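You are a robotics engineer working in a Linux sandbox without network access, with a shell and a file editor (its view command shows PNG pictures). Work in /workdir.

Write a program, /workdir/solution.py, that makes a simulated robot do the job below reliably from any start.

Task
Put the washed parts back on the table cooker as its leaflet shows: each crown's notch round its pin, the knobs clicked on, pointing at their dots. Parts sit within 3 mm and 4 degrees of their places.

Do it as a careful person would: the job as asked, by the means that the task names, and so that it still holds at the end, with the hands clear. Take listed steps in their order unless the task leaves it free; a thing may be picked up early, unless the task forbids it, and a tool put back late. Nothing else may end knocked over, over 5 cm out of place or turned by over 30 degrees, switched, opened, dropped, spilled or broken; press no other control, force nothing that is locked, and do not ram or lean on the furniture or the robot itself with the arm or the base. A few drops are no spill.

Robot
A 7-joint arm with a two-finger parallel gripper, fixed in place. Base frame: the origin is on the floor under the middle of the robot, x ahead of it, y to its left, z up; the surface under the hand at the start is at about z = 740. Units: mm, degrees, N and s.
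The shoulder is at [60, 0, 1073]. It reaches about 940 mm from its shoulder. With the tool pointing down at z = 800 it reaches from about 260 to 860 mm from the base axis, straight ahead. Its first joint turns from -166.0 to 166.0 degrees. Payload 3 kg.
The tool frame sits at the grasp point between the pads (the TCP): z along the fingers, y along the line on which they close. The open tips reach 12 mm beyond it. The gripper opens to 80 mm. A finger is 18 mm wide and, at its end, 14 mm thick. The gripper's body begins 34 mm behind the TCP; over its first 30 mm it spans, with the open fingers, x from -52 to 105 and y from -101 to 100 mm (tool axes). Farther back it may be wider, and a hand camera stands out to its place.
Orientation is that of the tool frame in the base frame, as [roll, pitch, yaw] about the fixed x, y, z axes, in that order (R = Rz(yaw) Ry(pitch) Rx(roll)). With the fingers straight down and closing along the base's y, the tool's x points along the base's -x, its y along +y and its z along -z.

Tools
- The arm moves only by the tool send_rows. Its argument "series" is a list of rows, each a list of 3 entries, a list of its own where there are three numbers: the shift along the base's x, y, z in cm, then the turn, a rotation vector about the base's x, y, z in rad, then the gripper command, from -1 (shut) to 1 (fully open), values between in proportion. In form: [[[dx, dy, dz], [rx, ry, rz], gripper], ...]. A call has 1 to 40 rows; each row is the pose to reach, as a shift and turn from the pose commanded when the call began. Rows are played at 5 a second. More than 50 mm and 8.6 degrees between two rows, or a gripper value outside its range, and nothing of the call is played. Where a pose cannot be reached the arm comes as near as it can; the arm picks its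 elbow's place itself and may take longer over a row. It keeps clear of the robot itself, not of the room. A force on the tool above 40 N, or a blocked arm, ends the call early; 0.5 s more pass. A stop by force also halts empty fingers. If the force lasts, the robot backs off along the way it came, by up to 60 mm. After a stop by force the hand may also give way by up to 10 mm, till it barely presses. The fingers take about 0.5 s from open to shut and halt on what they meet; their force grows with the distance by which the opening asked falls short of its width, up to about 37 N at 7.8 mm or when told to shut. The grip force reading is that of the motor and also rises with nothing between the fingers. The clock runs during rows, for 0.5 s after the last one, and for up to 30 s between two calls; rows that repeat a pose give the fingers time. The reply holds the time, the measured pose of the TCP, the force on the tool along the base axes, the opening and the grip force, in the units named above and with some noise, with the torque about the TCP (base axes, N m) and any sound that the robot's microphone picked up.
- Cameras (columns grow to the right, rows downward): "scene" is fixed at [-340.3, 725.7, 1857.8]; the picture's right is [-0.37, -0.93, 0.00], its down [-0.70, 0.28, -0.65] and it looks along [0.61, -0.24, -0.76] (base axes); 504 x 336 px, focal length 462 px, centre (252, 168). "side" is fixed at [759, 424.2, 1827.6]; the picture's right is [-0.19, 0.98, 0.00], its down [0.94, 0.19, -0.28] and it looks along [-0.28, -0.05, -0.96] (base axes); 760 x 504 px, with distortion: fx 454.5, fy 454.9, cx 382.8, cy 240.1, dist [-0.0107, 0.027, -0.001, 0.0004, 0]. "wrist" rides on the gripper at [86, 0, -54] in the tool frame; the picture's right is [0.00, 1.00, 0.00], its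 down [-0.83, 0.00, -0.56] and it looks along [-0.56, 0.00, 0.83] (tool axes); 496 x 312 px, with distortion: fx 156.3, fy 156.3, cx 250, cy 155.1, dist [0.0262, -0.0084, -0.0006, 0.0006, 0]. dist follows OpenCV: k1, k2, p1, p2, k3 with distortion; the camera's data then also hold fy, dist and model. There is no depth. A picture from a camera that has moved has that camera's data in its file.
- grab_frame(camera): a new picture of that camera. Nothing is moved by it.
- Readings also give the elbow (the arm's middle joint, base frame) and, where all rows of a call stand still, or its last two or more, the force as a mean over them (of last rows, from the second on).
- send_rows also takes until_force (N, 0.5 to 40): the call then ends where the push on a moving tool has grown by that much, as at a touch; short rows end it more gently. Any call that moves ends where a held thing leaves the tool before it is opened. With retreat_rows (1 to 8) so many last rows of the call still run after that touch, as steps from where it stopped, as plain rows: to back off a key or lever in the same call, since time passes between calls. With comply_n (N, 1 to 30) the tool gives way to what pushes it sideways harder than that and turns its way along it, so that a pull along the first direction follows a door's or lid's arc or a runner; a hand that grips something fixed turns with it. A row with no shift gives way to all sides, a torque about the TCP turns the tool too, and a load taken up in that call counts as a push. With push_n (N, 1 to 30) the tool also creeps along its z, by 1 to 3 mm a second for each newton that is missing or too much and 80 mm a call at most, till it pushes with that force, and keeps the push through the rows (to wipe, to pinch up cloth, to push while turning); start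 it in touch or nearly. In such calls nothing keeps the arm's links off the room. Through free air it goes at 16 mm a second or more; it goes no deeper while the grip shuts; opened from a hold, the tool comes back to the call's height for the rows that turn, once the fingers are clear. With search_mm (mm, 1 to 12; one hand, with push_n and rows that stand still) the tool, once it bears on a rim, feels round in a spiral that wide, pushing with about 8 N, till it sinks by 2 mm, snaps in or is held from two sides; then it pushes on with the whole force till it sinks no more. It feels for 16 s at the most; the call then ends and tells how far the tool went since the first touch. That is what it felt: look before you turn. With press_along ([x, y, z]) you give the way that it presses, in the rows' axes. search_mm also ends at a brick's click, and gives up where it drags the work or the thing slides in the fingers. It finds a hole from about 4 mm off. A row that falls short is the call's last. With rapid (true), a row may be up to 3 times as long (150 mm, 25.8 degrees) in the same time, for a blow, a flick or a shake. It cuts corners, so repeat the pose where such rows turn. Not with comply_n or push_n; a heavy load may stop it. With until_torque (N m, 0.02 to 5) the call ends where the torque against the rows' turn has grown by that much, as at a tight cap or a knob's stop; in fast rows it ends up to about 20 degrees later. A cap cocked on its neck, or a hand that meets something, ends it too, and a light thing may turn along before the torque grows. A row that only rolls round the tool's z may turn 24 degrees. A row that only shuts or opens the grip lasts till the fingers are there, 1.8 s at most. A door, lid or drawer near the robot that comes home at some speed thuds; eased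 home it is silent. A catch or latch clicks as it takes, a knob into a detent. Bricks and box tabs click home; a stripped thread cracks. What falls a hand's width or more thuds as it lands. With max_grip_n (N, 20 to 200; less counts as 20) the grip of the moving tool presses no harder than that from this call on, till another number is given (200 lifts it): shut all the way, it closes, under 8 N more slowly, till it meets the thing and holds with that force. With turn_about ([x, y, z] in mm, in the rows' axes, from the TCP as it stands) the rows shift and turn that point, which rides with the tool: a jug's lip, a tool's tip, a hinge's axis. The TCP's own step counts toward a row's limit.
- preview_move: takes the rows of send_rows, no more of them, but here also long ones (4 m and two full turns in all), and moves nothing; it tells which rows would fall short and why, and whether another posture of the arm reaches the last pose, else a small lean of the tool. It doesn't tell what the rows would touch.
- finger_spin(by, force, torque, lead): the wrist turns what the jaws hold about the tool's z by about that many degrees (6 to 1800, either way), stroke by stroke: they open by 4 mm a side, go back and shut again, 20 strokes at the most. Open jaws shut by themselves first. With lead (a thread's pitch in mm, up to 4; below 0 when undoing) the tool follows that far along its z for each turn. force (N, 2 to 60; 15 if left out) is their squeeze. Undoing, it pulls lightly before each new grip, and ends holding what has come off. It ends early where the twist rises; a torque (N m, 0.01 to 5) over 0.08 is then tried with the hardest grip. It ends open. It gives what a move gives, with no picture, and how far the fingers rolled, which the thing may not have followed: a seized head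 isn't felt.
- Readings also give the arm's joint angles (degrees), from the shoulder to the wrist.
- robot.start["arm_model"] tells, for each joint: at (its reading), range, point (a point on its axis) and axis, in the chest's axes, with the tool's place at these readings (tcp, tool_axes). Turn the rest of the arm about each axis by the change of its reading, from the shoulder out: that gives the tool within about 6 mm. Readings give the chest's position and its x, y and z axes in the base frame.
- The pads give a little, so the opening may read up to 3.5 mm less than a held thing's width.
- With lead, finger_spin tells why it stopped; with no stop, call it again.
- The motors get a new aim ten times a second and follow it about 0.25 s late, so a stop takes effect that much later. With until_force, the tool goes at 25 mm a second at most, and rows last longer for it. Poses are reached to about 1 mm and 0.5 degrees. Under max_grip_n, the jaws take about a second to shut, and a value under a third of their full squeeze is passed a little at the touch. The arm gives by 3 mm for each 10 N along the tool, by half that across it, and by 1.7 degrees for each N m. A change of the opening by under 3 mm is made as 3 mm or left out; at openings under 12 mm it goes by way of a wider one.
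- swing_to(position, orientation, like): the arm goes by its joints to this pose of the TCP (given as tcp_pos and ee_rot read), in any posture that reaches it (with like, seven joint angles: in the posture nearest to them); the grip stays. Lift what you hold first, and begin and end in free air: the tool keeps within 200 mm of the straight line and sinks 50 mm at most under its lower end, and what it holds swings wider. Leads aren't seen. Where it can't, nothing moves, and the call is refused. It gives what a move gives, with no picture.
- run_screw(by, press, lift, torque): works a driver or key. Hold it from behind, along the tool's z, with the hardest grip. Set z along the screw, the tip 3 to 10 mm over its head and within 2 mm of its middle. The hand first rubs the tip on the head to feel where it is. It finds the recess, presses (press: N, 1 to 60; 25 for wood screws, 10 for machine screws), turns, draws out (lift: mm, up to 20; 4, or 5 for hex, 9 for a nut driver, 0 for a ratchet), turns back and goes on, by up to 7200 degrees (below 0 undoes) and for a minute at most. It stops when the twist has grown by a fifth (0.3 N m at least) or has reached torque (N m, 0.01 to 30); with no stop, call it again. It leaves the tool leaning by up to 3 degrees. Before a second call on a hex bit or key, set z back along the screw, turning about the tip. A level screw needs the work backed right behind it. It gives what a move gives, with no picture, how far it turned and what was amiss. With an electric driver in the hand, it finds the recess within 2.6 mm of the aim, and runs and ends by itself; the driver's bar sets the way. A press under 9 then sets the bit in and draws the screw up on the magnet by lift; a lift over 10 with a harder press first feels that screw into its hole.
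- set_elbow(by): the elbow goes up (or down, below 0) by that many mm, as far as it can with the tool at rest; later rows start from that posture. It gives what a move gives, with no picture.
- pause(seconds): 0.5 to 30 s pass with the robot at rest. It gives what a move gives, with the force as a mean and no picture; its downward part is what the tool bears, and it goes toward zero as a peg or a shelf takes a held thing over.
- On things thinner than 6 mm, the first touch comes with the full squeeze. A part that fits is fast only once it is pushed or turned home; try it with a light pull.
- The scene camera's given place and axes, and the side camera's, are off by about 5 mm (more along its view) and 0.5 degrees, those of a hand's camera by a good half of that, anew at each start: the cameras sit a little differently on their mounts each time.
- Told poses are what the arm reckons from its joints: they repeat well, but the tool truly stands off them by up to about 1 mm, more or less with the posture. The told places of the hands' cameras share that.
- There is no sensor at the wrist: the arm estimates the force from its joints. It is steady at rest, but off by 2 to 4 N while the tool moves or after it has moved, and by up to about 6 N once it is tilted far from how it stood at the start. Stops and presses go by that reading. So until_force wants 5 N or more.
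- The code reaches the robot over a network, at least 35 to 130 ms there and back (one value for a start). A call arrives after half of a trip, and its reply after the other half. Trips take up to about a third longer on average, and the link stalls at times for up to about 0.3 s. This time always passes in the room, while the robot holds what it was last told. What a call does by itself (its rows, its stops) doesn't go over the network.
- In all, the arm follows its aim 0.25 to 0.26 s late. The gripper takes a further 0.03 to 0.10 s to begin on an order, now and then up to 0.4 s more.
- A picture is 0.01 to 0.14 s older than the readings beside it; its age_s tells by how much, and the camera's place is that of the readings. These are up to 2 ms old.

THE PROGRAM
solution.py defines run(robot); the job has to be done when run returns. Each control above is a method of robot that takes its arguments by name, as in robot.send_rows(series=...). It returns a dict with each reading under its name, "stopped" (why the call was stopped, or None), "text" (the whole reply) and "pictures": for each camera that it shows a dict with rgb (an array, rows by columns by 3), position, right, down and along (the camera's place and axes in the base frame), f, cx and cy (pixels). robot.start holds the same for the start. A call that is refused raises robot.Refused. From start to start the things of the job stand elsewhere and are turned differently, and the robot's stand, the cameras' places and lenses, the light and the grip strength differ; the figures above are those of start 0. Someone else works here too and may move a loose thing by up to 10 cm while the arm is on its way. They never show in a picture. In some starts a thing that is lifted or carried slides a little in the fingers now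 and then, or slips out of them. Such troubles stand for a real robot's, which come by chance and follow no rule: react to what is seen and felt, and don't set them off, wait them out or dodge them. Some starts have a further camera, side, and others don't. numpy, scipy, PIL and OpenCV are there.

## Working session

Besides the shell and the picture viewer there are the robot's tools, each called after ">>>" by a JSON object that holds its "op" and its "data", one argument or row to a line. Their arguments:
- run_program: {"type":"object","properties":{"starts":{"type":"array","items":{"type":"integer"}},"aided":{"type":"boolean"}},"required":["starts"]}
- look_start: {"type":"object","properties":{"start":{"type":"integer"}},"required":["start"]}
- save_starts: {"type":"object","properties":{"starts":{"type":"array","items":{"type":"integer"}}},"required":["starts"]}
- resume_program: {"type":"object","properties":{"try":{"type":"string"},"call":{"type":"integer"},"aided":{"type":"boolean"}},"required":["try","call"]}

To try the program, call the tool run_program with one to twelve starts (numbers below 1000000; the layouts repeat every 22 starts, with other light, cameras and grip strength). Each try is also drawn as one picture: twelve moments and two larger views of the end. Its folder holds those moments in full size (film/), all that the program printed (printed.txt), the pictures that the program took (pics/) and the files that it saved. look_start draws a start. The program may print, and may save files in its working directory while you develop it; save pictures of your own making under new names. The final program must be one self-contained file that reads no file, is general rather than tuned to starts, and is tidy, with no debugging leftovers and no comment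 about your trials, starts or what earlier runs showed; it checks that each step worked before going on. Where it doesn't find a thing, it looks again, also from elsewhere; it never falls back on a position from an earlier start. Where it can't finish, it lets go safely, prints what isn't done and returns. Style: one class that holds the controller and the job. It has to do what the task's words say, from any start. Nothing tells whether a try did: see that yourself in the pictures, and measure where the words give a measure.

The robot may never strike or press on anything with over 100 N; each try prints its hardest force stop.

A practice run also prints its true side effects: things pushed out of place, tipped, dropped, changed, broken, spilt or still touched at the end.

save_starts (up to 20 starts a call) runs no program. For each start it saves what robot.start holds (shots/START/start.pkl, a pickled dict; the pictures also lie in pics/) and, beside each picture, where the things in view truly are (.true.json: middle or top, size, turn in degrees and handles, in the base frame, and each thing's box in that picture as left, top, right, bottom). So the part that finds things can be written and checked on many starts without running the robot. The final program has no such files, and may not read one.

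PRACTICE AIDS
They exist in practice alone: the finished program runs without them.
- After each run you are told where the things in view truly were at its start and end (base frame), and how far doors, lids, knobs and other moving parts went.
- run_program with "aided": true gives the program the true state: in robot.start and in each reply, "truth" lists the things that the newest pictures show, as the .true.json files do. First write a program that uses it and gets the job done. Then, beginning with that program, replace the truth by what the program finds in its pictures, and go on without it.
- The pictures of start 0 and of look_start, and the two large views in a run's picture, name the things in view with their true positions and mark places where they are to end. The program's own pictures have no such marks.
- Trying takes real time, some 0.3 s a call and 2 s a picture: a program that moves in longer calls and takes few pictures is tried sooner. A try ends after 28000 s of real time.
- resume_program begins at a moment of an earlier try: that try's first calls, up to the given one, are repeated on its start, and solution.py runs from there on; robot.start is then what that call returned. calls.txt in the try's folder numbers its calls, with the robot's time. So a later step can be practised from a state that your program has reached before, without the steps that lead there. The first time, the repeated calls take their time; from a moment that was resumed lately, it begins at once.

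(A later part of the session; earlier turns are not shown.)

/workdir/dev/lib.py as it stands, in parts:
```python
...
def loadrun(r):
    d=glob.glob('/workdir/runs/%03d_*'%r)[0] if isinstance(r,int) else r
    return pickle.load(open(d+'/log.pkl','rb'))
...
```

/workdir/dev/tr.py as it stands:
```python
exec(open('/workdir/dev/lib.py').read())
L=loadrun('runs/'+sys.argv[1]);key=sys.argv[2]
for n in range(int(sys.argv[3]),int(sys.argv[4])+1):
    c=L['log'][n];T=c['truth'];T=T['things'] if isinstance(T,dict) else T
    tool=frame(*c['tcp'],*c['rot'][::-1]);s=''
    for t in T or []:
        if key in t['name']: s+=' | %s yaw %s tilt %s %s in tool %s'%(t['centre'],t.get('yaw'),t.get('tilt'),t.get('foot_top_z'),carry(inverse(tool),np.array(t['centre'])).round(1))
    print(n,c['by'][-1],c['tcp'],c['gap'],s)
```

>>> {"op": "run_program", "data": {
  "starts": [4,5,6,7,8,9,10,11,12,13,14,20],
  "aided": true
}}

```text
start 4: the program ran to its end; ended at 388 s after 205 calls; force stops 0; side effects: none; picture: runs/021_start4/film.png
truly, at the start (base frame, mm): large burner crown middle [201.0, 555.0, 752.0], turned 174.0 degrees; large burner cap middle [491.0, 154.0, 745.0], turned -110.0 degrees; pan support middle [391.0, 667.0, 762.0], turned 47.0 degrees; small burner crown middle [377.0, 280.0, 752.0], turned -43.0 degrees; small burner cap middle [318.0, 546.0, 745.0], turned 62.0 degrees; pan support middle [776.0, 210.0, 762.0], turned -25.0 degrees; coffee pot ring middle [676.0, -3.0, 746.0], turned -34.0 degrees; cooker knob middle [336.0, 330.0, 752.0], turned -59.0 degrees; cooker knob middle [545.0, 88.0, 752.0], turned -145.0 degrees; table cooker middle [542.0, 407.0, 780.0], turned -45.0 degrees
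truly, at the end (base frame, mm): large burner crown middle [482.0, 489.0, 815.0], turned -45.0 degrees; large burner cap middle [482.0, 489.0, 827.0], turned -110.0 degrees; pan support middle [483.0, 490.0, 824.0], turned 45.0 degrees; small burner crown middle [624.0, 348.0, 815.0], turned -45.0 degrees; small burner cap middle [624.0, 349.0, 827.0], turned 62.0 degrees; pan support middle [623.0, 348.0, 824.0], turned -45.0 degrees; coffee pot ring middle [624.0, 347.0, 846.0], turned 15.0 degrees; cooker knob middle [438.0, 367.0, 814.0], turned -44.0 degrees; cooker knob middle [501.0, 303.0, 814.0], turned -45.0 degrees; table cooker middle [542.0, 407.0, 780.0], turned -45.0 degrees; cooker leaflet middle [748.0, 624.0, 873.0], turned -45.0 degrees; glass peg middle [164.0, 694.0, 801.0], turned 135.0 degrees; glass peg middle [196.0, 726.0, 801.0], turned 135.0 degrees; glass peg middle [132.0, 663.0, 801.0], turned 135.0 degrees; divider middle [227.0, 757.0, 800.0], turned -45.0 degrees; divider middle [259.0, 789.0, 800.0], turned -45.0 degrees
All parts are in their places.

start 5: the program ran to its end; ended at 369 s after 200 calls; force stops 0; side effects: none; picture: runs/021_start5/film.png
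truly, at the start (base frame, mm): large burner crown middle [570.0, 204.0, 752.0], turned -163.0 degrees; large burner cap middle [570.0, -227.0, 745.0], turned -75.0 degrees; pan support middle [791.0, 183.0, 762.0], turned 21.0 degrees; small burner crown middle [576.0, -127.0, 752.0], turned -125.0 degrees; small burner cap middle [560.0, 33.0, 745.0], turned 10.0 degrees; pan support middle [741.0, -449.0, 762.0], turned -171.0 degrees; coffee pot ring middle [575.0, -425.0, 746.0], turned 12.0 degrees; cooker knob middle [575.0, -55.0, 752.0], turned -112.0 degrees; cooker knob middle [543.0, -308.0, 752.0], turned -43.0 degrees
truly, at the end (base frame, mm): large burner crown middle [787.0, -45.0, 815.0], turned -90.0 degrees; large burner cap middle [787.0, -45.0, 827.0], turned -75.0 degrees; pan support middle [787.0, -46.0, 824.0], turned 0.0 degrees; small burner crown middle [787.0, -245.0, 815.0], turned -90.0 degrees; small burner cap middle [788.0, -245.0, 827.0], turned 10.0 degrees; pan support middle [787.0, -245.0, 824.0], turned -180.0 degrees; coffee pot ring middle [788.0, -245.0, 846.0], turned 90.0 degrees; cooker knob middle [669.0, -100.0, 814.0], turned -90.0 degrees; cooker knob middle [669.0, -190.0, 814.0], turned -90.0 degrees; table cooker middle [771.0, -145.0, 780.0], turned -90.0 degrees; cooker leaflet middle [1041.0, -79.0, 873.0], turned -88.0 degrees; glass peg middle [707.0, 325.0, 801.0], turned 90.0 degrees; glass peg middle [752.0, 325.0, 801.0], turned 90.0 degrees; glass peg middle [662.0, 325.0, 801.0], turned 90.0 degrees; divider middle [796.0, 325.0, 800.0], turned -90.0 degrees; divider middle [841.0, 325.0, 800.0], turned -90.0 degrees
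All parts are in their places.

start 6: the program ran to its end; ended at 406 s after 216 calls; force stops 0; side effects: none; picture: runs/021_start6/film.png
truly, at the start (base frame, mm): large burner crown middle [214.0, 544.0, 752.0], turned 50.0 degrees; large burner cap middle [477.0, 250.0, 745.0], turned -10.0 degrees; pan support middle [388.0, 710.0, 762.0], turned -102.0 degrees; small burner crown middle [357.0, 393.0, 752.0], turned -68.0 degrees; small burner cap middle [241.0, 456.0, 745.0], turned 102.0 degrees; pan support middle [824.0, 225.0, 762.0], turned -85.0 degrees; coffee pot ring middle [690.0, 94.0, 746.0], turned -159.0 degrees; cooker knob middle [308.0, 517.0, 752.0], turned -155.0 degrees; cooker knob middle [577.0, 128.0, 752.0], turned -67.0 degrees
truly, at the end (base frame, mm): large burner crown middle [518.0, 525.0, 815.0], turned -45.0 degrees; large burner cap middle [518.0, 525.0, 827.0], turned -10.0 degrees; pan support middle [518.0, 526.0, 824.0], turned -135.0 degrees; small burner crown middle [660.0, 383.0, 815.0], turned -45.0 degrees; small burner cap middle [660.0, 384.0, 827.0], turned 102.0 degrees; pan support middle [660.0, 383.0, 824.0], turned -45.0 degrees; coffee pot ring middle [659.0, 383.0, 846.0], turned -165.0 degrees; cooker knob middle [473.0, 402.0, 814.0], turned -45.0 degrees; cooker knob middle [537.0, 339.0, 814.0], turned -45.0 degrees; table cooker middle [577.0, 443.0, 780.0], turned -45.0 degrees; cooker leaflet middle [849.0, 555.0, 873.0], turned -38.0 degrees; glass peg middle [199.0, 730.0, 801.0], turned 135.0 degrees; glass peg middle [231.0, 762.0, 801.0], turned 135.0 degrees; glass peg middle [168.0, 698.0, 801.0], turned 135.0 degrees; divider middle [262.0, 792.0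, 800.0], turned -45.0 degrees; divider middle [294.0, 824.0, 800.0], turned -45.0 degrees
All parts are in their places.

start 7: the program ran to its end; ended at 364 s after 227 calls; force stops 0; side effects: none; picture: runs/021_start7/film.png
truly, at the start (base frame, mm): large burner crown middle [304.0, 369.0, 752.0], turned 64.0 degrees; large burner cap middle [542.0, 109.0, 745.0], turned 90.0 degrees; pan support middle [462.0, 563.0, 762.0], turned 25.0 degrees; small burner crown middle [471.0, 177.0, 752.0], turned -97.0 degrees; small burner cap middle [372.0, 283.0, 745.0], turned -46.0 degrees; pan support middle [910.0, 125.0, 762.0], turned -29.0 degrees; coffee pot ring middle [739.0, 11.0, 746.0], turned 132.0 degrees; cooker knob middle [431.0, 257.0, 752.0], turned -138.0 degrees; cooker knob middle [617.0, 25.0, 752.0], turned -157.0 degrees
truly, at the end (base frame, mm): large burner crown middle [589.0, 383.0, 815.0], turned -45.0 degrees; large burner cap middle [589.0, 384.0, 827.0], turned 90.0 degrees; pan support middle [589.0, 384.0, 824.0], turned 45.0 degrees; small burner crown middle [729.0, 242.0, 815.0], turned -45.0 degrees; small burner cap middle [729.0, 242.0, 827.0], turned -45.0 degrees; pan support middle [730.0, 242.0, 824.0], turned -45.0 degrees; coffee pot ring middle [730.0, 241.0, 846.0], turned -165.0 degrees; cooker knob middle [376.0, 257.0, 752.0], turned -75.0 degrees; cooker knob middle [617.0, 25.0, 752.0], turned -157.0 degrees; table cooker middle [648.0, 301.0, 780.0], turned -45.0 degrees; glass peg middle [238.0, 556.0, 801.0], turned 135.0 degrees; drain stopper middle [171.0, 496.0, 752.0], turned 135.0 degrees; glass peg middle [270.0, 588.0, 801.0], turned 135.0 degrees
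left knob: row 1 steps farther than a row can; nothing moved
left knob: the arm didn't arrive (out of reach)
left knob: the arm didn't arrive (out of reach)
left knob: the arm didn't arrive (out of reach)
left knob: the arm didn't arrive (out of reach)
left knob: the arm didn't arrive (out of reach)
left knob: the arm didn't arrive (out of reach)
Not done: left knob, right knob

start 8: the program ran to its end; ended at 418 s after 221 calls; force stops 0; side effects: none; picture: runs/021_start8/film.png
truly, at the start (base frame, mm): large burner crown middle [284.0, 612.0, 752.0], turned 20.0 degrees; large burner cap middle [549.0, 260.0, 745.0], turned 146.0 degrees; pan support middle [416.0, 717.0, 762.0], turned -138.0 degrees; small burner crown middle [457.0, 319.0, 752.0], turned -148.0 degrees; small burner cap middle [306.0, 423.0, 745.0], turned -81.0 degrees; pan support middle [872.0, 295.0, 762.0], turned -9.0 degrees; coffee pot ring middle [723.0, 183.0, 746.0], turned -48.0 degrees; cooker knob middle [377.0, 464.0, 752.0], turned 157.0 degrees; cooker knob middle [598.0, 144.0, 752.0], turned -5.0 degrees; table cooker middle [612.0, 478.0, 780.0], turned -45.0 degrees
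truly, at the end (base frame, mm): large burner crown middle [553.0, 560.0, 815.0], turned -45.0 degrees; large burner cap middle [553.0, 560.0, 827.0], turned 145.0 degrees; pan support middle [553.0, 560.0, 824.0], turned -135.0 degrees; small burner crown middle [695.0, 419.0, 815.0], turned -45.0 degrees; small burner cap middle [695.0, 419.0, 827.0], turned -80.0 degrees; pan support middle [695.0, 419.0, 824.0], turned -45.0 degrees; coffee pot ring middle [695.0, 419.0, 846.0], turned -105.0 degrees; cooker knob middle [508.0, 438.0, 814.0], turned -45.0 degrees; cooker knob middle [572.0, 374.0, 814.0], turned -45.0 degrees; table cooker middle [612.0, 478.0, 780.0], turned -45.0 degrees; cooker leaflet middle [832.0, 675.0, 873.0], turned -40.0 degrees; glass peg middle [235.0, 765.0, 801.0], turned 135.0 degrees; glass peg middle [267.0, 797.0, 801.0], turned 135.0 degrees; glass peg middle [203.0, 733.0, 801.0], turned 135.0 degrees; divider middle [298.0, 828.0, 800.0], turned -45.0 degrees; divider middle [329.0, 860.0, 800.0], turned -45.0 degrees
All parts are in their places.

start 9: the program ran to its end; ended at 437 s after 253 calls; force stops 0; side effects: none; picture: runs/021_start9/film.png
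truly, at the start (base frame, mm): large burner crown middle [347.0, 523.0, 752.0], turned 154.0 degrees; large burner cap middle [521.0, 199.0, 745.0], turned -66.0 degrees; pan support middle [427.0, 652.0, 762.0], turned -37.0 degrees; small burner crown middle [482.0, 273.0, 752.0], turned 39.0 degrees; small burner cap middle [302.0, 386.0, 745.0], turned 84.0 degrees; pan support middle [825.0, 194.0, 762.0], turned 53.0 degrees; coffee pot ring middle [709.0, 81.0, 746.0], turned -21.0 degrees; cooker knob middle [413.0, 352.0, 752.0], turned 37.0 degrees; cooker knob middle [574.0, 142.0, 752.0], turned -35.0 degrees; glass peg middle [203.0, 663.0, 801.0], turned 135.0 degrees; drain stopper middle [136.0, 602.0, 752.0], turned 135.0 degrees; glass peg middle [235.0, 694.0, 801.0], turned 135.0 degrees; glass peg middle [267.0, 726.0, 801.0], turned 135.0 degrees; peg tip middle [72.0, 666.0, 750.0], turned 135.0 degrees; peg tip middle [112.0, 706.0, 750.0], turned 135.0 degrees; divider middle [298.0, 757.0, 800.0], turned -45.0 degrees
truly, at the end (base frame, mm): large burner crown middle [553.0, 490.0, 815.0], turned -44.0 degrees; large burner cap middle [553.0, 490.0, 827.0], turned -66.0 degrees; pan support middle [553.0, 490.0, 824.0], turned -45.0 degrees; small burner crown middle [695.0, 348.0, 815.0], turned -45.0 degrees; small burner cap middle [695.0, 348.0, 827.0], turned 84.0 degrees; pan support middle [694.0, 348.0, 824.0], turned 45.0 degrees; coffee pot ring middle [695.0, 348.0, 846.0], turned -45.0 degrees; cooker knob middle [356.0, 353.0, 752.0], turned -13.0 degrees; cooker knob middle [574.0, 142.0, 752.0], turned -35.0 degrees; table cooker middle [612.0, 407.0, 780.0], turned -45.0 degrees; glass peg middle [203.0, 663.0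, 801.0], turned 135.0 degrees; drain stopper middle [136.0, 602.0, 752.0], turned 135.0 degrees; glass peg middle [235.0, 694.0, 801.0], turned 135.0 degrees
left knob: the arm didn't arrive (out of reach)
left knob: the arm didn't arrive (out of reach)
left knob: the arm didn't arrive (out of reach)
left knob: the arm didn't arrive (out of reach)
left knob: the arm didn't arrive (out of reach)
left knob: the arm didn't arrive (out of reach)
left knob: the arm didn't arrive (out of reach)
Not done: left knob, right knob

start 10: the program ran to its end; ended at 578 s after 298 calls; force stops 0; side effects: none; picture: runs/021_start10/film.png
truly, at the start (base frame, mm): large burner crown middle [232.0, 526.0, 752.0], turned -69.0 degrees; large burner cap middle [535.0, 198.0, 745.0], turned 101.0 degrees; pan support middle [457.0, 693.0, 762.0], turned 146.0 degrees; small burner crown middle [481.0, 279.0, 752.0], turned -120.0 degrees; small burner cap middle [302.0, 422.0, 745.0], turned -59.0 degrees; pan support middle [865.0, 247.0, 762.0], turned 134.0 degrees; coffee pot ring middle [710.0, 101.0, 746.0], turned -143.0 degrees; cooker knob middle [404.0, 318.0, 752.0], turned -37.0 degrees; cooker knob middle [615.0, 155.0, 752.0], turned 8.0 degrees; glass peg middle [203.0, 663.0, 801.0], turned 135.0 degrees; drain stopper middle [136.0, 602.0, 752.0], turned 135.0 degrees; glass peg middle [235.0, 694.0, 801.0], turned 135.0 degrees; glass peg middle [267.0, 726.0, 801.0], turned 135.0 degrees; peg tip middle [72.0, 666.0, 750.0], turned 135.0 degrees; peg tip middle [112.0, 706.0, 750.0], turned 135.0 degrees; divider middle [298.0, 757.0, 800.0], turned -45.0 degrees
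truly, at the end (base frame, mm): large burner crown middle [553.0, 490.0, 815.0], turned -45.0 degrees; large burner cap middle [553.0, 490.0, 827.0], turned 114.0 degrees; pan support middle [553.0, 489.0, 824.0], turned 135.0 degrees; small burner crown middle [695.0, 348.0, 815.0], turned -45.0 degrees; small burner cap middle [695.0, 349.0, 827.0], turned -62.0 degrees; pan support middle [694.0, 348.0, 824.0], turned 135.0 degrees; coffee pot ring middle [695.0, 348.0, 846.0], turned 15.0 degrees; cooker knob middle [508.0, 367.0, 814.0], turned -45.0 degrees; cooker knob middle [572.0, 303.0, 814.0], turned -45.0 degrees; table cooker middle [612.0, 407.0, 780.0], turned -45.0 degrees; cooker leaflet middle [871.0, 515.0, 873.0], turned -46.0 degrees; glass peg middle [235.0, 694.0, 801.0], turned 135.0 degrees; glass peg middle [267.0, 726.0, 801.0], turned 135.0 degrees; glass peg middle [203.0, 663.0, 801.0], turned 135.0 degrees; divider middle [298.0, 757.0, 800.0], turned -45.0 degrees; divider middle [329.0, 789.0, 800.0], turned -45.0 degrees
small crown: it slipped in the fingers
large cap: it slipped in the fingers
left pan support: it isn't where it was
coffee pot ring: it slipped in the fingers
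coffee pot ring: it slipped in the fingers
All parts are in their places.

start 11: the program ran to its end; ended at 522 s after 257 calls; force stops 0; side effects: none; picture: runs/021_start11/film.png
truly, at the start (base frame, mm): large burner crown middle [244.0, 429.0, 752.0], turned 30.0 degrees; large burner cap middle [433.0, 249.0, 745.0], turned 135.0 degrees; pan support middle [304.0, 617.0, 762.0], turned -38.0 degrees; small burner crown middle [371.0, 305.0, 752.0], turned 133.0 degrees; small burner cap middle [161.0, 553.0, 745.0], turned -119.0 degrees; pan support middle [800.0, 211.0, 762.0], turned 136.0 degrees; coffee pot ring middle [682.0, 77.0, 746.0], turned 52.0 degrees; cooker knob middle [300.0, 330.0, 752.0], turned -73.0 degrees; cooker knob middle [534.0, 114.0, 752.0], turned 26.0 degrees; table cooker middle [542.0, 407.0, 780.0], turned -45.0 degrees
truly, at the end (base frame, mm): large burner crown middle [482.0, 489.0, 815.0], turned -45.0 degrees; large burner cap middle [482.0, 490.0, 827.0], turned 136.0 degrees; pan support middle [483.0, 490.0, 824.0], turned -45.0 degrees; small burner crown middle [624.0, 347.0, 815.0], turned -45.0 degrees; small burner cap middle [624.0, 348.0, 827.0], turned -119.0 degrees; pan support middle [624.0, 348.0, 824.0], turned 135.0 degrees; coffee pot ring middle [624.0, 347.0, 846.0], turned 135.0 degrees; cooker knob middle [438.0, 367.0, 814.0], turned -45.0 degrees; cooker knob middle [501.0, 303.0, 814.0], turned -45.0 degrees; table cooker middle [542.0, 407.0, 780.0], turned -45.0 degrees; cooker leaflet middle [734.0, 585.0, 873.0], turned -42.0 degrees; glass peg middle [164.0, 694.0, 801.0], turned 135.0 degrees; glass peg middle [196.0, 726.0, 801.0], turned 135.0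 degrees; glass peg middle [132.0, 663.0, 801.0], turned 135.0 degrees; divider middle [227.0, 757.0, 800.0], turned -45.0 degrees; divider middle [259.0, 789.0, 800.0], turned -45.0 degrees
small crown: it wouldn't sit in its place
right knob: it isn't where it was
All parts are in their places.

start 12: the program ran to its end; ended at 431 s after 229 calls; force stops 0; side effects: none; picture: runs/021_start12/film.png
truly, at the start (base frame, mm): large burner crown middle [254.0, 640.0, 752.0], turned 48.0 degrees; large burner cap middle [525.0, 236.0, 745.0], turned -49.0 degrees; pan support middle [400.0, 704.0, 762.0], turned 20.0 degrees; small burner crown middle [444.0, 307.0, 752.0], turned -56.0 degrees; small burner cap middle [280.0, 449.0, 745.0], turned 172.0 degrees; pan support middle [788.0, 224.0, 762.0], turned -52.0 degrees; coffee pot ring middle [703.0, 91.0, 746.0], turned 126.0 degrees; cooker knob middle [313.0, 518.0, 752.0], turned -70.0 degrees; cooker knob middle [648.0, 167.0, 752.0], turned -47.0 degrees; table cooker middle [577.0, 443.0, 780.0], turned -45.0 degrees
truly, at the end (base frame, mm): large burner crown middle [518.0, 524.0, 815.0], turned -45.0 degrees; large burner cap middle [518.0, 525.0, 827.0], turned -49.0 degrees; pan support middle [518.0, 525.0, 824.0], turned 45.0 degrees; small burner crown middle [659.0, 383.0, 815.0], turned -45.0 degrees; small burner cap middle [660.0, 383.0, 827.0], turned 171.0 degrees; pan support middle [659.0, 383.0, 824.0], turned -45.0 degrees; coffee pot ring middle [659.0, 383.0, 846.0], turned -165.0 degrees; cooker knob middle [473.0, 402.0, 814.0], turned -45.0 degrees; cooker knob middle [537.0, 339.0, 814.0], turned -45.0 degrees; table cooker middle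 [577.0, 443.0, 780.0], turned -45.0 degrees; cooker leaflet middle [871.0, 568.0, 873.0], turned -44.0 degrees; glass peg middle [199.0, 730.0, 801.0], turned 135.0 degrees; glass peg middle [231.0, 762.0, 801.0], turned 135.0 degrees; glass peg middle [168.0, 698.0, 801.0], turned 135.0 degrees; divider middle [262.0, 792.0, 800.0], turned -45.0 degrees; divider middle [294.0, 824.0, 800.0], turned -45.0 degrees
All parts are in their places.

start 13: the program ran to its end; ended at 407 s after 227 calls; force stops 0; side effects: none; picture: runs/021_start13/film.png
truly, at the start (base frame, mm): large burner crown middle [203.0, 553.0, 752.0], turned 24.0 degrees; large burner cap middle [349.0, 151.0, 745.0], turned 145.0 degrees; pan support middle [327.0, 728.0, 762.0], turned -142.0 degrees; small burner crown middle [283.0, 258.0, 752.0], turned -74.0 degrees; small burner cap middle [146.0, 360.0, 745.0], turned -84.0 degrees; pan support middle [706.0, 221.0, 762.0], turned 47.0 degrees; coffee pot ring middle [538.0, 24.0, 746.0], turned 10.0 degrees; cooker knob middle [225.0, 322.0, 752.0], turned -73.0 degrees; cooker knob middle [455.0, 108.0, 752.0], turned -76.0 degrees; glass peg middle [26.0, 627.0, 801.0], turned 135.0 degrees; glass peg middle [58.0, 659.0, 801.0], turned 135.0 degrees; drain stopper middle [-41.0, 567.0, 752.0], turned 135.0 degrees; glass peg middle [90.0, 691.0, 801.0], turned 135.0 degrees
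truly, at the end (base frame, mm): large burner crown middle [376.0, 453.0, 815.0], turned -45.0 degrees; large burner cap middle [377.0, 453.0, 827.0], turned 145.0 degrees; pan support middle [376.0, 454.0, 824.0], turned -135.0 degrees; small burner crown middle [517.0, 312.0, 815.0], turned -45.0 degrees; small burner cap middle [517.0, 312.0, 827.0], turned -83.0 degrees; pan support middle [517.0, 312.0, 824.0], turned 44.0 degrees; coffee pot ring middle [517.0, 312.0, 846.0], turned 75.0 degrees; cooker knob middle [332.0, 332.0, 814.0], turned -45.0 degrees; cooker knob middle [395.0, 268.0, 814.0], turned -45.0 degrees; table cooker middle [436.0, 372.0, 780.0], turned -45.0 degrees; cooker leaflet middle [618.0, 566.0, 873.0], turned -49.0 degrees; glass peg middle [58.0, 659.0, 801.0], turned 135.0 degrees; glass peg middle [90.0, 691.0, 801.0], turned 135.0 degrees; glass peg middle [26.0, 627.0, 801.0], turned 135.0 degrees; divider middle [121.0, 722.0, 800.0], turned -45.0 degrees; divider middle [153.0, 754.0, 800.0], turned -45.0 degrees
All parts are in their places.

start 14: the program ran to its end; ended at 2439 s after 750 calls; force stops 0; side effects: none; picture: runs/021_start14/film.png
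truly, at the start (base frame, mm): large burner crown middle [140.0, 545.0, 752.0], turned -152.0 degrees; large burner cap middle [448.0, 264.0, 745.0], turned 136.0 degrees; pan support middle [395.0, 771.0, 762.0], turned 42.0 degrees; small burner crown middle [418.0, 342.0, 752.0], turned -40.0 degrees; small burner cap middle [280.0, 453.0, 745.0], turned -20.0 degrees; pan support middle [800.0, 302.0, 762.0], turned -31.0 degrees; coffee pot ring middle [662.0, 172.0, 746.0], turned -21.0 degrees; cooker knob middle [365.0, 381.0, 752.0], turned 18.0 degrees; cooker knob middle [545.0, 206.0, 752.0], turned -45.0 degrees; table cooker middle [542.0, 478.0, 780.0], turned -45.0 degrees
truly, at the end (base frame, mm): large burner crown middle [482.0, 560.0, 815.0], turned -45.0 degrees; large burner cap middle [482.0, 560.0, 827.0], turned 136.0 degrees; pan support middle [482.0, 561.0, 824.0], turned 45.0 degrees; small burner crown middle [623.0, 419.0, 815.0], turned -44.0 degrees; small burner cap middle [624.0, 419.0, 827.0], turned -19.0 degrees; pan support middle [624.0, 418.0, 824.0], turned -45.0 degrees; coffee pot ring middle [624.0, 419.0, 846.0], turned -45.0 degrees; cooker knob middle [434.0, 371.0, 752.0], turned 157.0 degrees; cooker knob middle [438.0, 438.0, 814.0], turned -45.0 degrees; table cooker middle [542.0, 478.0, 780.0], turned -45.0 degrees; cooker leaflet middle [758.0, 625.0, 873.0], turned -45.0 degrees
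left knob: it slipped in the fingers
right knob: it wasn't found
right knob: it wasn't found
right knob: it wasn't found
right knob: it wasn't found
right knob: it wasn't found
right knob: it wasn't found
right knob: it wasn't found
Not done: right knob

start 20: the program ran to its end; ended at 1620 s after 478 calls; force stops 0; side effects: none; picture: runs/021_start20/film.png
truly, at the start (base frame, mm): large burner crown middle [209.0, 565.0, 752.0], turned 103.0 degrees; large burner cap middle [500.0, 170.0, 745.0], turned -119.0 degrees; pan support middle [291.0, 678.0, 762.0], turned -137.0 degrees; small burner crown middle [374.0, 296.0, 752.0], turned 177.0 degrees; small burner cap middle [193.0, 433.0, 745.0], turned 144.0 degrees; pan support middle [858.0, 348.0, 762.0], turned 52.0 degrees; coffee pot ring middle [721.0, 236.0, 746.0], turned -169.0 degrees; cooker knob middle [243.0, 373.0, 752.0], turned 96.0 degrees; cooker knob middle [613.0, 117.0, 752.0], turned 114.0 degrees; table cooker middle [506.0, 443.0, 780.0], turned -45.0 degrees
truly, at the end (base frame, mm): large burner crown middle [447.0, 525.0, 815.0], turned -45.0 degrees; large burner cap middle [448.0, 525.0, 827.0], turned -119.0 degrees; pan support middle [447.0, 525.0, 824.0], turned -135.0 degrees; small burner crown middle [589.0, 384.0, 815.0], turned -45.0 degrees; small burner cap middle [589.0, 384.0, 827.0], turned 144.0 degrees; pan support middle [588.0, 383.0, 824.0], turned 45.0 degrees; coffee pot ring middle [589.0, 384.0, 846.0], turned -105.0 degrees; cooker knob middle [466.0, 339.0, 814.0], turned -45.0 degrees; cooker knob middle [402.0, 402.0, 814.0], turned -45.0 degrees; table cooker middle [506.0, 443.0, 780.0], turned -45.0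 degrees; cooker leaflet middle [635.0, 687.0, 873.0], turned -47.0 degrees; glass peg middle [129.0, 730.0, 801.0], turned 135.0 degrees; glass peg middle [161.0, 762.0, 801.0], turned 135.0 degrees; glass peg middle [97.0, 698.0, 801.0], turned 135.0 degrees; divider middle [191.0, 792.0, 800.0], turned -45.0 degrees; divider middle [223.0, 824.0, 800.0], turned -45.0 degrees
right pan support: it wasn't found
right pan support: it wasn't found
right pan support: it wasn't found
right pan support: it wasn't found
right pan support: it wasn't found
left knob: it isn't where it was
All parts are in their places.
```

```bash
cd /workdir; for r in 7 9; do grep -n "== left knob" -A22 runs/021_start$r/trace.txt | head -40; done; grep -n "== left knob" -A60 runs/021_start14/trace.txt | head -110
```

```text
124:  277 == left knob cpu 31
125-  281   examine knob 18 [60] [433.  257.5 741.1] -136.2  0.83
126-  281  plan 6.7 head 74 -> 135 tilt 20 z 16 w 36 strain 0.0 0.0 out 1.5 clear [21. 25. 15. 25.] LAY
127-  295   fit pick knob [61] [ 0.4 -0.8 -0.   0.   0.  -3.1] 0.59
128-  300   grip 0 35.4 39.1
129-  300   fit pick knob [62] [-0.3 -1.2 -0.  -0.  -0.  -1.3] 0.54
130-  306   play 8 12 z 755.9 want 744.3 gap 35.4   in row 8: TOUCH
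131-  311   examine knob 18 [63] [377.2 257.8 741.1] -73.4  0.87
132-  311  plan 4.6 head 62 -> 90 tilt 0 z 22 w 12 strain 0.0 0.0 out 4.4 clear [25. 25. 24. 10.] 
133-  316   fit pick knob [64] [ 0.1  0.  -0.   0.  -0.  -0.6] 0.87
134-  321 !! row 1 steps farther than a row can; nothing moved
135:  329 == left knob cpu 40
136-  331 !! the arm didn't arrive (out of reach)
137:  337 == left knob cpu 40
138-  339 !! the arm didn't arrive (out of reach)
139:  342 == left knob cpu 40
140-  344 !! the arm didn't arrive (out of reach)
141:  347 == left knob cpu 40
142-  349 !! the arm didn't arrive (out of reach)
143:  352 == left knob cpu 40
144-  354 !! the arm didn't arrive (out of reach)
145:  357 == left knob cpu 40
146-  359 !! the arm didn't arrive (out of reach)
147-  364 end cpu 40
133:  335 == left knob cpu 43
134-  339   examine knob 18 [65] [412.6 350.7 740.7] 36.9  0.89
135-  339  plan 5.5 head 97 -> 45 tilt 20 z 16 w 36 strain 0.0 0.0 out 0.0 clear [19. 25. 13. 25.] LAY
136-  353   fit pick knob [66] [ 0.1  0.3 -0.   0.  -0.  -2. ] 0.65
137-  359   grip 0 35.1 41.6
138-  359   fit pick knob [67] [-0.5  0.6 -0.  -0.   0.   0.8] 0.34
139-  364   play 8 12 z 756.4 want 744.6 gap 35.1   in row 7: TOUCH
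140-  369   examine knob 18 [68] [355.9 350.5 740.7] -12.8  0.93
141-  369  plan 2.1 head 122 -> 90 tilt 0 z 22 w 12 strain 0.0 0.0 out 1.9 clear [16. 25. 24. 10.] 
142-  375   fit pick knob [69] [-0.3 -0.1 -0.  -0.   0.   0.5] 0.86
143-  383   grip 0 11.9 42.2
144-  383   fit pick knob [70] [-0.1 -0.3 -0.   0.   0.   0.1] 0.86
145-  385 !! the arm didn't arrive (out of reach)
146-  386   grip 0 11.9 42.3
147-  391   play 8 11 z 762.2 want 750.2 gap 11.9   in row 8: TOUCH
148:  400 == left knob cpu 52
149-  402 !! the arm didn't arrive (out of reach)
150:  409 == left knob cpu 52
151-  411 !! the arm didn't arrive (out of reach)
152:  414 == left knob cpu 52
153-  416 !! the arm didn't arrive (out of reach)
154:  419 == left knob cpu 52
155-  421 !! the arm didn't arrive (out of reach)
156:  424 == left knob cpu 52
157-  426 !! the arm didn't arrive (out of reach)
158:  430 == left knob cpu 52
159-  432 !! the arm didn't arrive (out of reach)
160-  437 end cpu 52
124:  282 == left knob cpu 31
125-  286   examine knob 18 [60] [365.4 379.3 740.7] 17.2  0.85
126-  286  plan 2.9 head 92 -> 60 tilt 10 z 14 w 36 strain 0.0 0.0 out 0.0 clear [18. 25. 23. 25.] LAY
127-  296   fit pick knob [61] [-0.4  0.5 -0.   0.  -0.  -0.9] 0.74
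128-  301   grip 0 35.3 27.8
129-  301   fit pick knob [62] [ 0.4 -0.3  0.   0.  -0.  -2. ] 0.55
130-  306   play 8 12 z 754.6 want 742.7 gap 35.3   in row 8: TOUCH
131-  311   examine knob 18 [63] [348.6 361.2 740.7] -15.6  0.85
132-  311  plan 0.2 head 119 -> 90 tilt 0 z 22 w 12 strain 0.0 0.0 out 0.0 clear [18. 25. 24.  9.] 
133-  319   fit pick knob [64] [-0.1 -0.2 -0.  -0.  -0.   1.6] 0.81
134-  324   grip 0 11.9 27.9
135-  324   fit pick knob [65] [-0.4  0.1  0.   0.   0.   0.5] 0.87
136-  327   play 13 z 861.4 want 856.0 gap 0.0   in row 10: the held thing left the tool
137-  327 !! it slipped in the fingers
138-  328   grip 0 0.0 21.5
139:  331 == left knob cpu 36
140-  332   examine knob 18 [66] [440.4 369.6 740.7] 129.3  0.34
141-  341   examine knob 18 [67, 68] [434.8 369.4 760. ] -116.2 tilt 15 0.52
142-  341   examine knob 18 [67, 68] [477.5 536.9 808.9] 100.9 tilt 23 0.34
143-  341   examine knob 18 [67, 68] [556.1 414.1 849.9] -121.3 tilt 19 0.31
144-  341   examine knob 18 [67, 68] [476.4 269.1 827.3] -6.6 tilt 9 0.22
145-  341   examine knob 18 [67, 68] [419.9 551.9 820.9] 103.1 tilt 31 0.23
146-  341   examine knob 18 [67, 68] [614.5 410.2 797.1] 161.0 tilt 27 0.28
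147-  369   examine knob 18 [69, 70, 71] [434.2 369.3 759.3] -161.1 tilt 7 0.45
148-  384   examine knob 18 [73] [545.2 204.8 740.7] -47.6  0.82
149-  384   examine knob 18 [74] [166.8 866.4 740.7] 152.7  0.40
150-  384   examine knob 18 [74] [270.7 897.4 740.7] 63.5  0.39
151-  384   examine knob 18 [72] [712.  512.1 740.7] 87.8  0.38
152-  395   examine knob 18 [75] [544.4 205.2 740.7] -46.7  0.88
153-  395  plan 8.8 head 88 -> 90 tilt 10 z 23 w 12 strain 0.0 0.0 out 8.1 clear [20. 25. 25.  9.] 
154-  402   fit pick knob [76] [ 0.   0.3 -0.  -0.  -0.   1.3] 0.85
155-  408   grip 0 11.9 27.9
156-  408   fit pick knob [77] [ 0.   0.1  0.   0.   0.  -0.6] 0.65
157-  412   fit check_hold knob [78] [-0.  -0.   0.2  0.  -0.  -0. ] 0.61
158-  412   fit check_cooker cooker [78] [0.  0.1 0.  0.  0.  0.1] 0.54
159-  416   play 8 10 z 826.1 want 818.5 gap 11.9   in row 9: TOUCH
160-  416   fit check_hold knob [79] [ 0.  0. -0.  0. -0. -0.] 0.62
161-  416   misfit [0.5 1.2 0.1 0.1]
162-  418   play 25 9 z 825.7 want 812.7 gap 11.9 snap  in row 7: TOUCH
163-  420 == right knob cpu 71
164-  430   examine knob 18 [82] [164.7 866.  740.7] 142.6  0.49
165-  430   examine knob 18 [82] [267.7 886.4 740.7] 79.8  0.33
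166-  430   examine knob 18 [82] [ 67.9 663.2 740.7] -10.0  0.23
167-  437   examine knob 18 [83] [ 15.6 845.9 740.7] -63.2  0.21
168-  437   examine knob 18 [83] [ 73.8 925.  740.7] 105.0  0.29
169-  437   examine knob 18 [83] [ 36.4 958.9 740.7] -121.9  0.14
170-  437   examine knob 18 [83] [157.2 843.4 740.7] -35.7  0.22
171-  449   examine knob 18 [84, 85] [ 14.7 887.4 741.4] -127.6 tilt 31 0.34
172-  449   examine knob 18 [84, 85] [143.  866.8 837.4] 142.0 tilt 13 0.37
173-  449   examine knob 18 [84, 85] [ 37.9 957.2 739.7] 52.2 tilt 11 0.25
174-  449   examine knob 18 [84, 85] [ 77.2 824.1 739.7] 132.6 tilt 17 0.22
175-  449   examine knob 18 [84, 85] [164.8 889.3 830.9] 171.7 tilt 23 0.35
176-  449   examine knob 18 [84, 85] [254.5 843.2 834.4] -118.3 tilt 30 0.37
177-  480   examine knob 18 [86, 87, 88] [146.9 867.  833.3] -25.4 tilt 35 0.30
178-  490   examine knob 18 [89] [438.3 369.2 740.7] 130.1  0.35
179-  490   examine knob 18 [89] [726.5 471.7 740.7] -44.9  0.00
180-  499   examine knob 18 [90, 91] [438.5 435.5 799.1] 141.0 tilt 19 0.36
181-  499   examine knob 18 [90, 91] [433.1 368.6 757.1] -63.2 tilt 28 0.64
182-  499   examine knob 18 [90, 91] [619.1 416.3 852.5] 47.5 tilt 8 0.38
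183-  499   examine knob 18 [90, 91] [543.6 621.7 835.1] 112.6 tilt 7 0.27
184-  499   examine knob 18 [90, 91] [625.  471.7 811.5] -8.8 tilt 10 0.28
185-  499   examine knob 18 [90, 91] [427.6 564.2 807.9] -43.0 tilt 17 0.28
186-  529   examine knob 18 [92, 93, 94] [430.6 367.3 754.8] -116.6 tilt 44 0.39
187-  544   examine knob 18 [97] [152.5 857.5 740.7] -87.8  0.61
188-  544   examine knob 18 [95] [705.6 534.3 740.7] -80.8  0.01
189-  544   examine knob 18 [97] [ 66.1 678.5 740.7] 30.6  0.29
190-  552   examine knob 18 [98] [ 35.7 959.5 740.7] 26.4  0.29
191-  552   examine knob 18 [98] [152.9 851.8 740.7] -65.5  0.31
192-  552   examine knob 18 [98] [ 66.6 906.  740.7] 48.1  0.30
193-  552   examine knob 18 [98] [  9.4 850.3 740.7] -73.7  0.19
194-  564   examine knob 18 [99, 100] [ 21.9 884.4 738.7] 53.8 tilt 42 0.43
195-  564   examine knob 18 [99, 100] [ 38.3 764.4 737.7] -25.8 tilt 5 0.19
196-  564   examine knob 18 [99, 100] [142.5 869.6 835.7] -14.7 tilt 2 0.30
197-  564   examine knob 18 [99, 100] [ 40.9 954.8 745.4] -129.1 tilt 31 0.32
198-  564   examine knob 18 [99, 100] [221.7 803.3 814.7] 108.8 tilt 17 0.24
199-  564   examine knob 18 [99, 100] [ -2.7 995.4 731.9] 161.9 tilt 33 0.27
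```

```bash
cd /workdir; python3 dev/tr.py 021_start14 knob 64 70 | cut -c1-330; cat > /tmp/a.py <<'E'
exec(open('/workdir/dev/lib.py').read())
for r,ns in (('7',range(56,65)),('9',range(60,71))):
    L=loadrun('runs/021_start'+r)
    for n in ns:
        c=L['log'][n];print(n,c['t'],c['by'][-2:],c['tcp'],c['rot'],c['q'],c['gap'])
E
python3 /tmp/a.py; awk '$2>314 && $2<332' runs/021_start7/calls.txt;  awk '$2>374 && $2<403' runs/021_start9/calls.txt
```

```text
64 pick [347.6, 362.8, 801.9] 29.2  | [348.0, 362.0, 752.0] yaw -13.0 tilt 0 [740.0, 764.0] in tool [ 0.7 -0.7 49.9] | [545.0, 206.0, 752.0] yaw -45.0 tilt 0 [740.0, 764.0] in tool [  96.8 -232.9   49.3]
65 pick [347.7, 362.0, 761.8] 11.9  | [348.0, 362.0, 752.0] yaw -14.0 tilt 0 [740.0, 764.0] in tool [-0.1 -0.3  9.8] | [545.0, 206.0, 752.0] yaw -45.0 tilt 0 [740.0, 764.0] in tool [ 103.6 -229.2    9.8]
66 look_at [420.6, 423.8, 887.1] 79.9  | [434.0, 371.0, 752.0] yaw 157.0 tilt 180 [740.0, 764.0] in tool [ 31.8 -44.3 135.1] | [545.0, 206.0, 752.0] yaw -45.0 tilt 0 [740.0, 764.0] in tool [  84.9 -236.   135.2]
67 look_at [420.5, 423.6, 970.3] 79.9  | [434.0, 371.0, 752.0] yaw 157.0 tilt 180 [740.0, 764.0] in tool [ -3.8 -54.9 218.1] | [545.0, 206.0, 752.0] yaw -45.0 tilt 0 [740.0, 764.0] in tool [ -85.7 -236.1  217.8]
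68 look_at [421.4, 424.1, 970.6] 79.9  | [434.0, 371.0, 752.0] yaw 157.0 tilt 180 [740.0, 764.0] in tool [ 36.3  39.3 218.9] | [545.0, 206.0, 752.0] yaw -45.0 tilt 0 [740.0, 764.0] in tool [215.9 124.8 220.1]
69 look_at [435.1, 370.6, 887.8] 79.9  | [434.0, 371.0, 752.0] yaw 157.0 tilt 180 [740.0, 764.0] in tool [ -1.4   0.1 135.8] | [545.0, 206.0, 752.0] yaw -45.0 tilt 0 [740.0, 764.0] in tool [184.9  69.6 136.2]
70 look_at [434.5, 370.2, 887.0] 79.9  | [434.0, 371.0, 752.0] yaw 157.0 tilt 180 [740.0, 764.0] in tool [ -0.6   0.5 135. ] | [545.0, 206.0, 752.0] yaw -45.0 tilt 0 [740.0, 764.0] in tool [ 129.2 -150.1  134.7]
56 266.2 ['fit_part', 'seat'] [755.8, 216.2, 879.1] [179.6, 0.3, -134.6] [0.8, 46.6, 21.8, 80.8, -18.4, 56.1, -18.7] 27.8
57 269.8 ['fit_part', 'seat'] [756.1, 216.0, 854.3] [179.6, 0.2, -134.7] [1.3, 48.9, 21.0, 80.5, -19.0, 54.1, -18.4] 27.8
58 272.8 ['fit_part', 'check_place'] [755.4, 216.2, 899.6] [179.6, 0.2, -134.7] [0.8, 44.9, 21.9, 80.5, -17.6, 58.0, -19.0] 38.9
59 276.6 ['check_place', 'look_at'] [731.0, 242.2, 950.1] [-179.9, -0.2, -42.3] [-8.8, 42.5, 38.2, 83.6, -28.0, 63.5, -103.0] 79.9
60 280.8 ['measure', 'look_at'] [432.3, 256.3, 887.8] [179.9, 0.1, -145.5] [-3.3, 3.7, 37.2, 146.7, -4.1, 30.3, 3.0] 79.9
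61 295.1 ['take', 'pick'] [431.4, 257.5, 796.3] [179.8, 19.9, -151.5] [12.9, 22.8, 10.3, 138.3, -111.2, 1.6, 104.2] 50.0
62 300.1 ['take', 'pick'] [430.5, 257.5, 756.0] [-179.9, 19.8, -154.0] [-3.5, 32.1, 27.1, 136.6, -117.5, 12.7, 107.6] 35.4
63 311.3 ['measure', 'look_at'] [374.0, 254.8, 883.9] [176.1, 10.4, -115.0] [48.8, 16.9, -20.6, 128.5, -151.1, -32.6, 119.9] 79.9
64 315.9 ['take', 'pick'] [372.5, 253.6, 873.0] [176.1, 9.5, -123.8] [63.4, 19.7, -36.9, 130.7, -141.6, -32.5, 119.6] 29.4
60 320.4 ['take', 'pick'] [674.4, 95.0, 755.2] [-179.9, 0.1, -110.9] [25.5, 43.3, -16.4, 108.0, 21.7, 31.5, -74.4] 27.0
61 325.0 ['fit_part', 'seat'] [669.1, 373.1, 880.2] [-179.9, 0.4, -134.9] [48.5, 43.6, -21.6, 85.9, 18.4, 53.6, -23.6] 27.0
62 328.6 ['fit_part', 'seat'] [670.4, 372.8, 855.0] [-179.8, 0.2, -135.5] [47.9, 46.1, -20.7, 85.4, 18.7, 51.7, -23.1] 27.0
63 331.7 ['fit_part', 'check_place'] [670.9, 372.8, 900.2] [-179.8, 0.2, -135.5] [48.2, 42.1, -21.4, 85.1, 17.0, 55.7, -22.3] 39.1
64 335.3 ['check_place', 'look_at'] [695.0, 348.4, 950.7] [180.0, 0.2, -48.3] [33.9, 38.4, -6.8, 80.5, 5.0, 61.5, -105.6] 80.0
65 339.1 ['measure', 'look_at'] [412.1, 352.7, 888.1] [-180.0, 0.1, -135.2] [61.7, 9.5, -16.3, 137.9, 4.9, 33.0, -3.2] 80.0
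66 353.3 ['take', 'pick'] [413.7, 352.2, 796.4] [-179.8, 20.0, -128.0] [32.9, 25.3, 17.8, 144.4, 35.4, -10.8, -40.3] 49.9
67 359.1 ['take', 'pick'] [412.9, 352.3, 757.2] [-180.0, 20.0, -130.1] [28.1, 34.4, 24.0, 140.3, 43.8, -17.4, -48.6] 35.1
68 368.9 ['measure', 'look_at'] [356.3, 351.1, 886.8] [-177.1, 15.6, -168.3] [68.9, 23.0, -11.5, 117.1, 163.5, -32.9, -119.3] 80.0
69 375.1 ['take', 'pick'] [355.2, 348.5, 844.7] [-175.1, 6.2, -131.2] [47.6, 28.4, 8.2, 114.7, 162.4, -32.7, -159.4] 29.6
70 382.6 ['take', 'pick'] [356.2, 352.3, 762.6] [179.9, 0.1, -102.3] [40.3, 43.1, 13.8, 106.1, 162.9, -32.9, -192.8] 11.9
177 314.7 s send_rows
178 315.9 s send_rows
179 315.9 s grab_frame
180 317.3 s send_rows
181 320.9 s send_rows
182 322.0 s send_rows
183 322.8 s send_rows
184 323.5 s send_rows
185 324.7 s send_rows
186 325.4 s send_rows
187 326.1 s send_rows
188 327.3 s send_rows
189 328.0 s send_rows
190 328.8 s send_rows
191 330.0 s send_rows
192 330.8 s send_rows
193 331.7 s send_rows
196 375.1 s send_rows
197 375.1 s grab_frame
198 379.1 s send_rows
199 381.4 s send_rows
200 382.6 s send_rows
201 382.6 s grab_frame
202 384.2 s send_rows
203 385.0 s send_rows
204 385.9 s send_rows
205 388.5 s send_rows
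206 390.6 s send_rows
207 391.8 s send_rows
208 393.5 s send_rows
209 394.5 s send_rows
210 395.6 s send_rows
211 396.4 s send_rows
212 397.1 s send_rows
213 398.1 s send_rows
214 398.8 s send_rows
215 399.6 s send_rows
216 400.9 s send_rows
217 401.6 s send_rows
218 402.6 s send_rows
```

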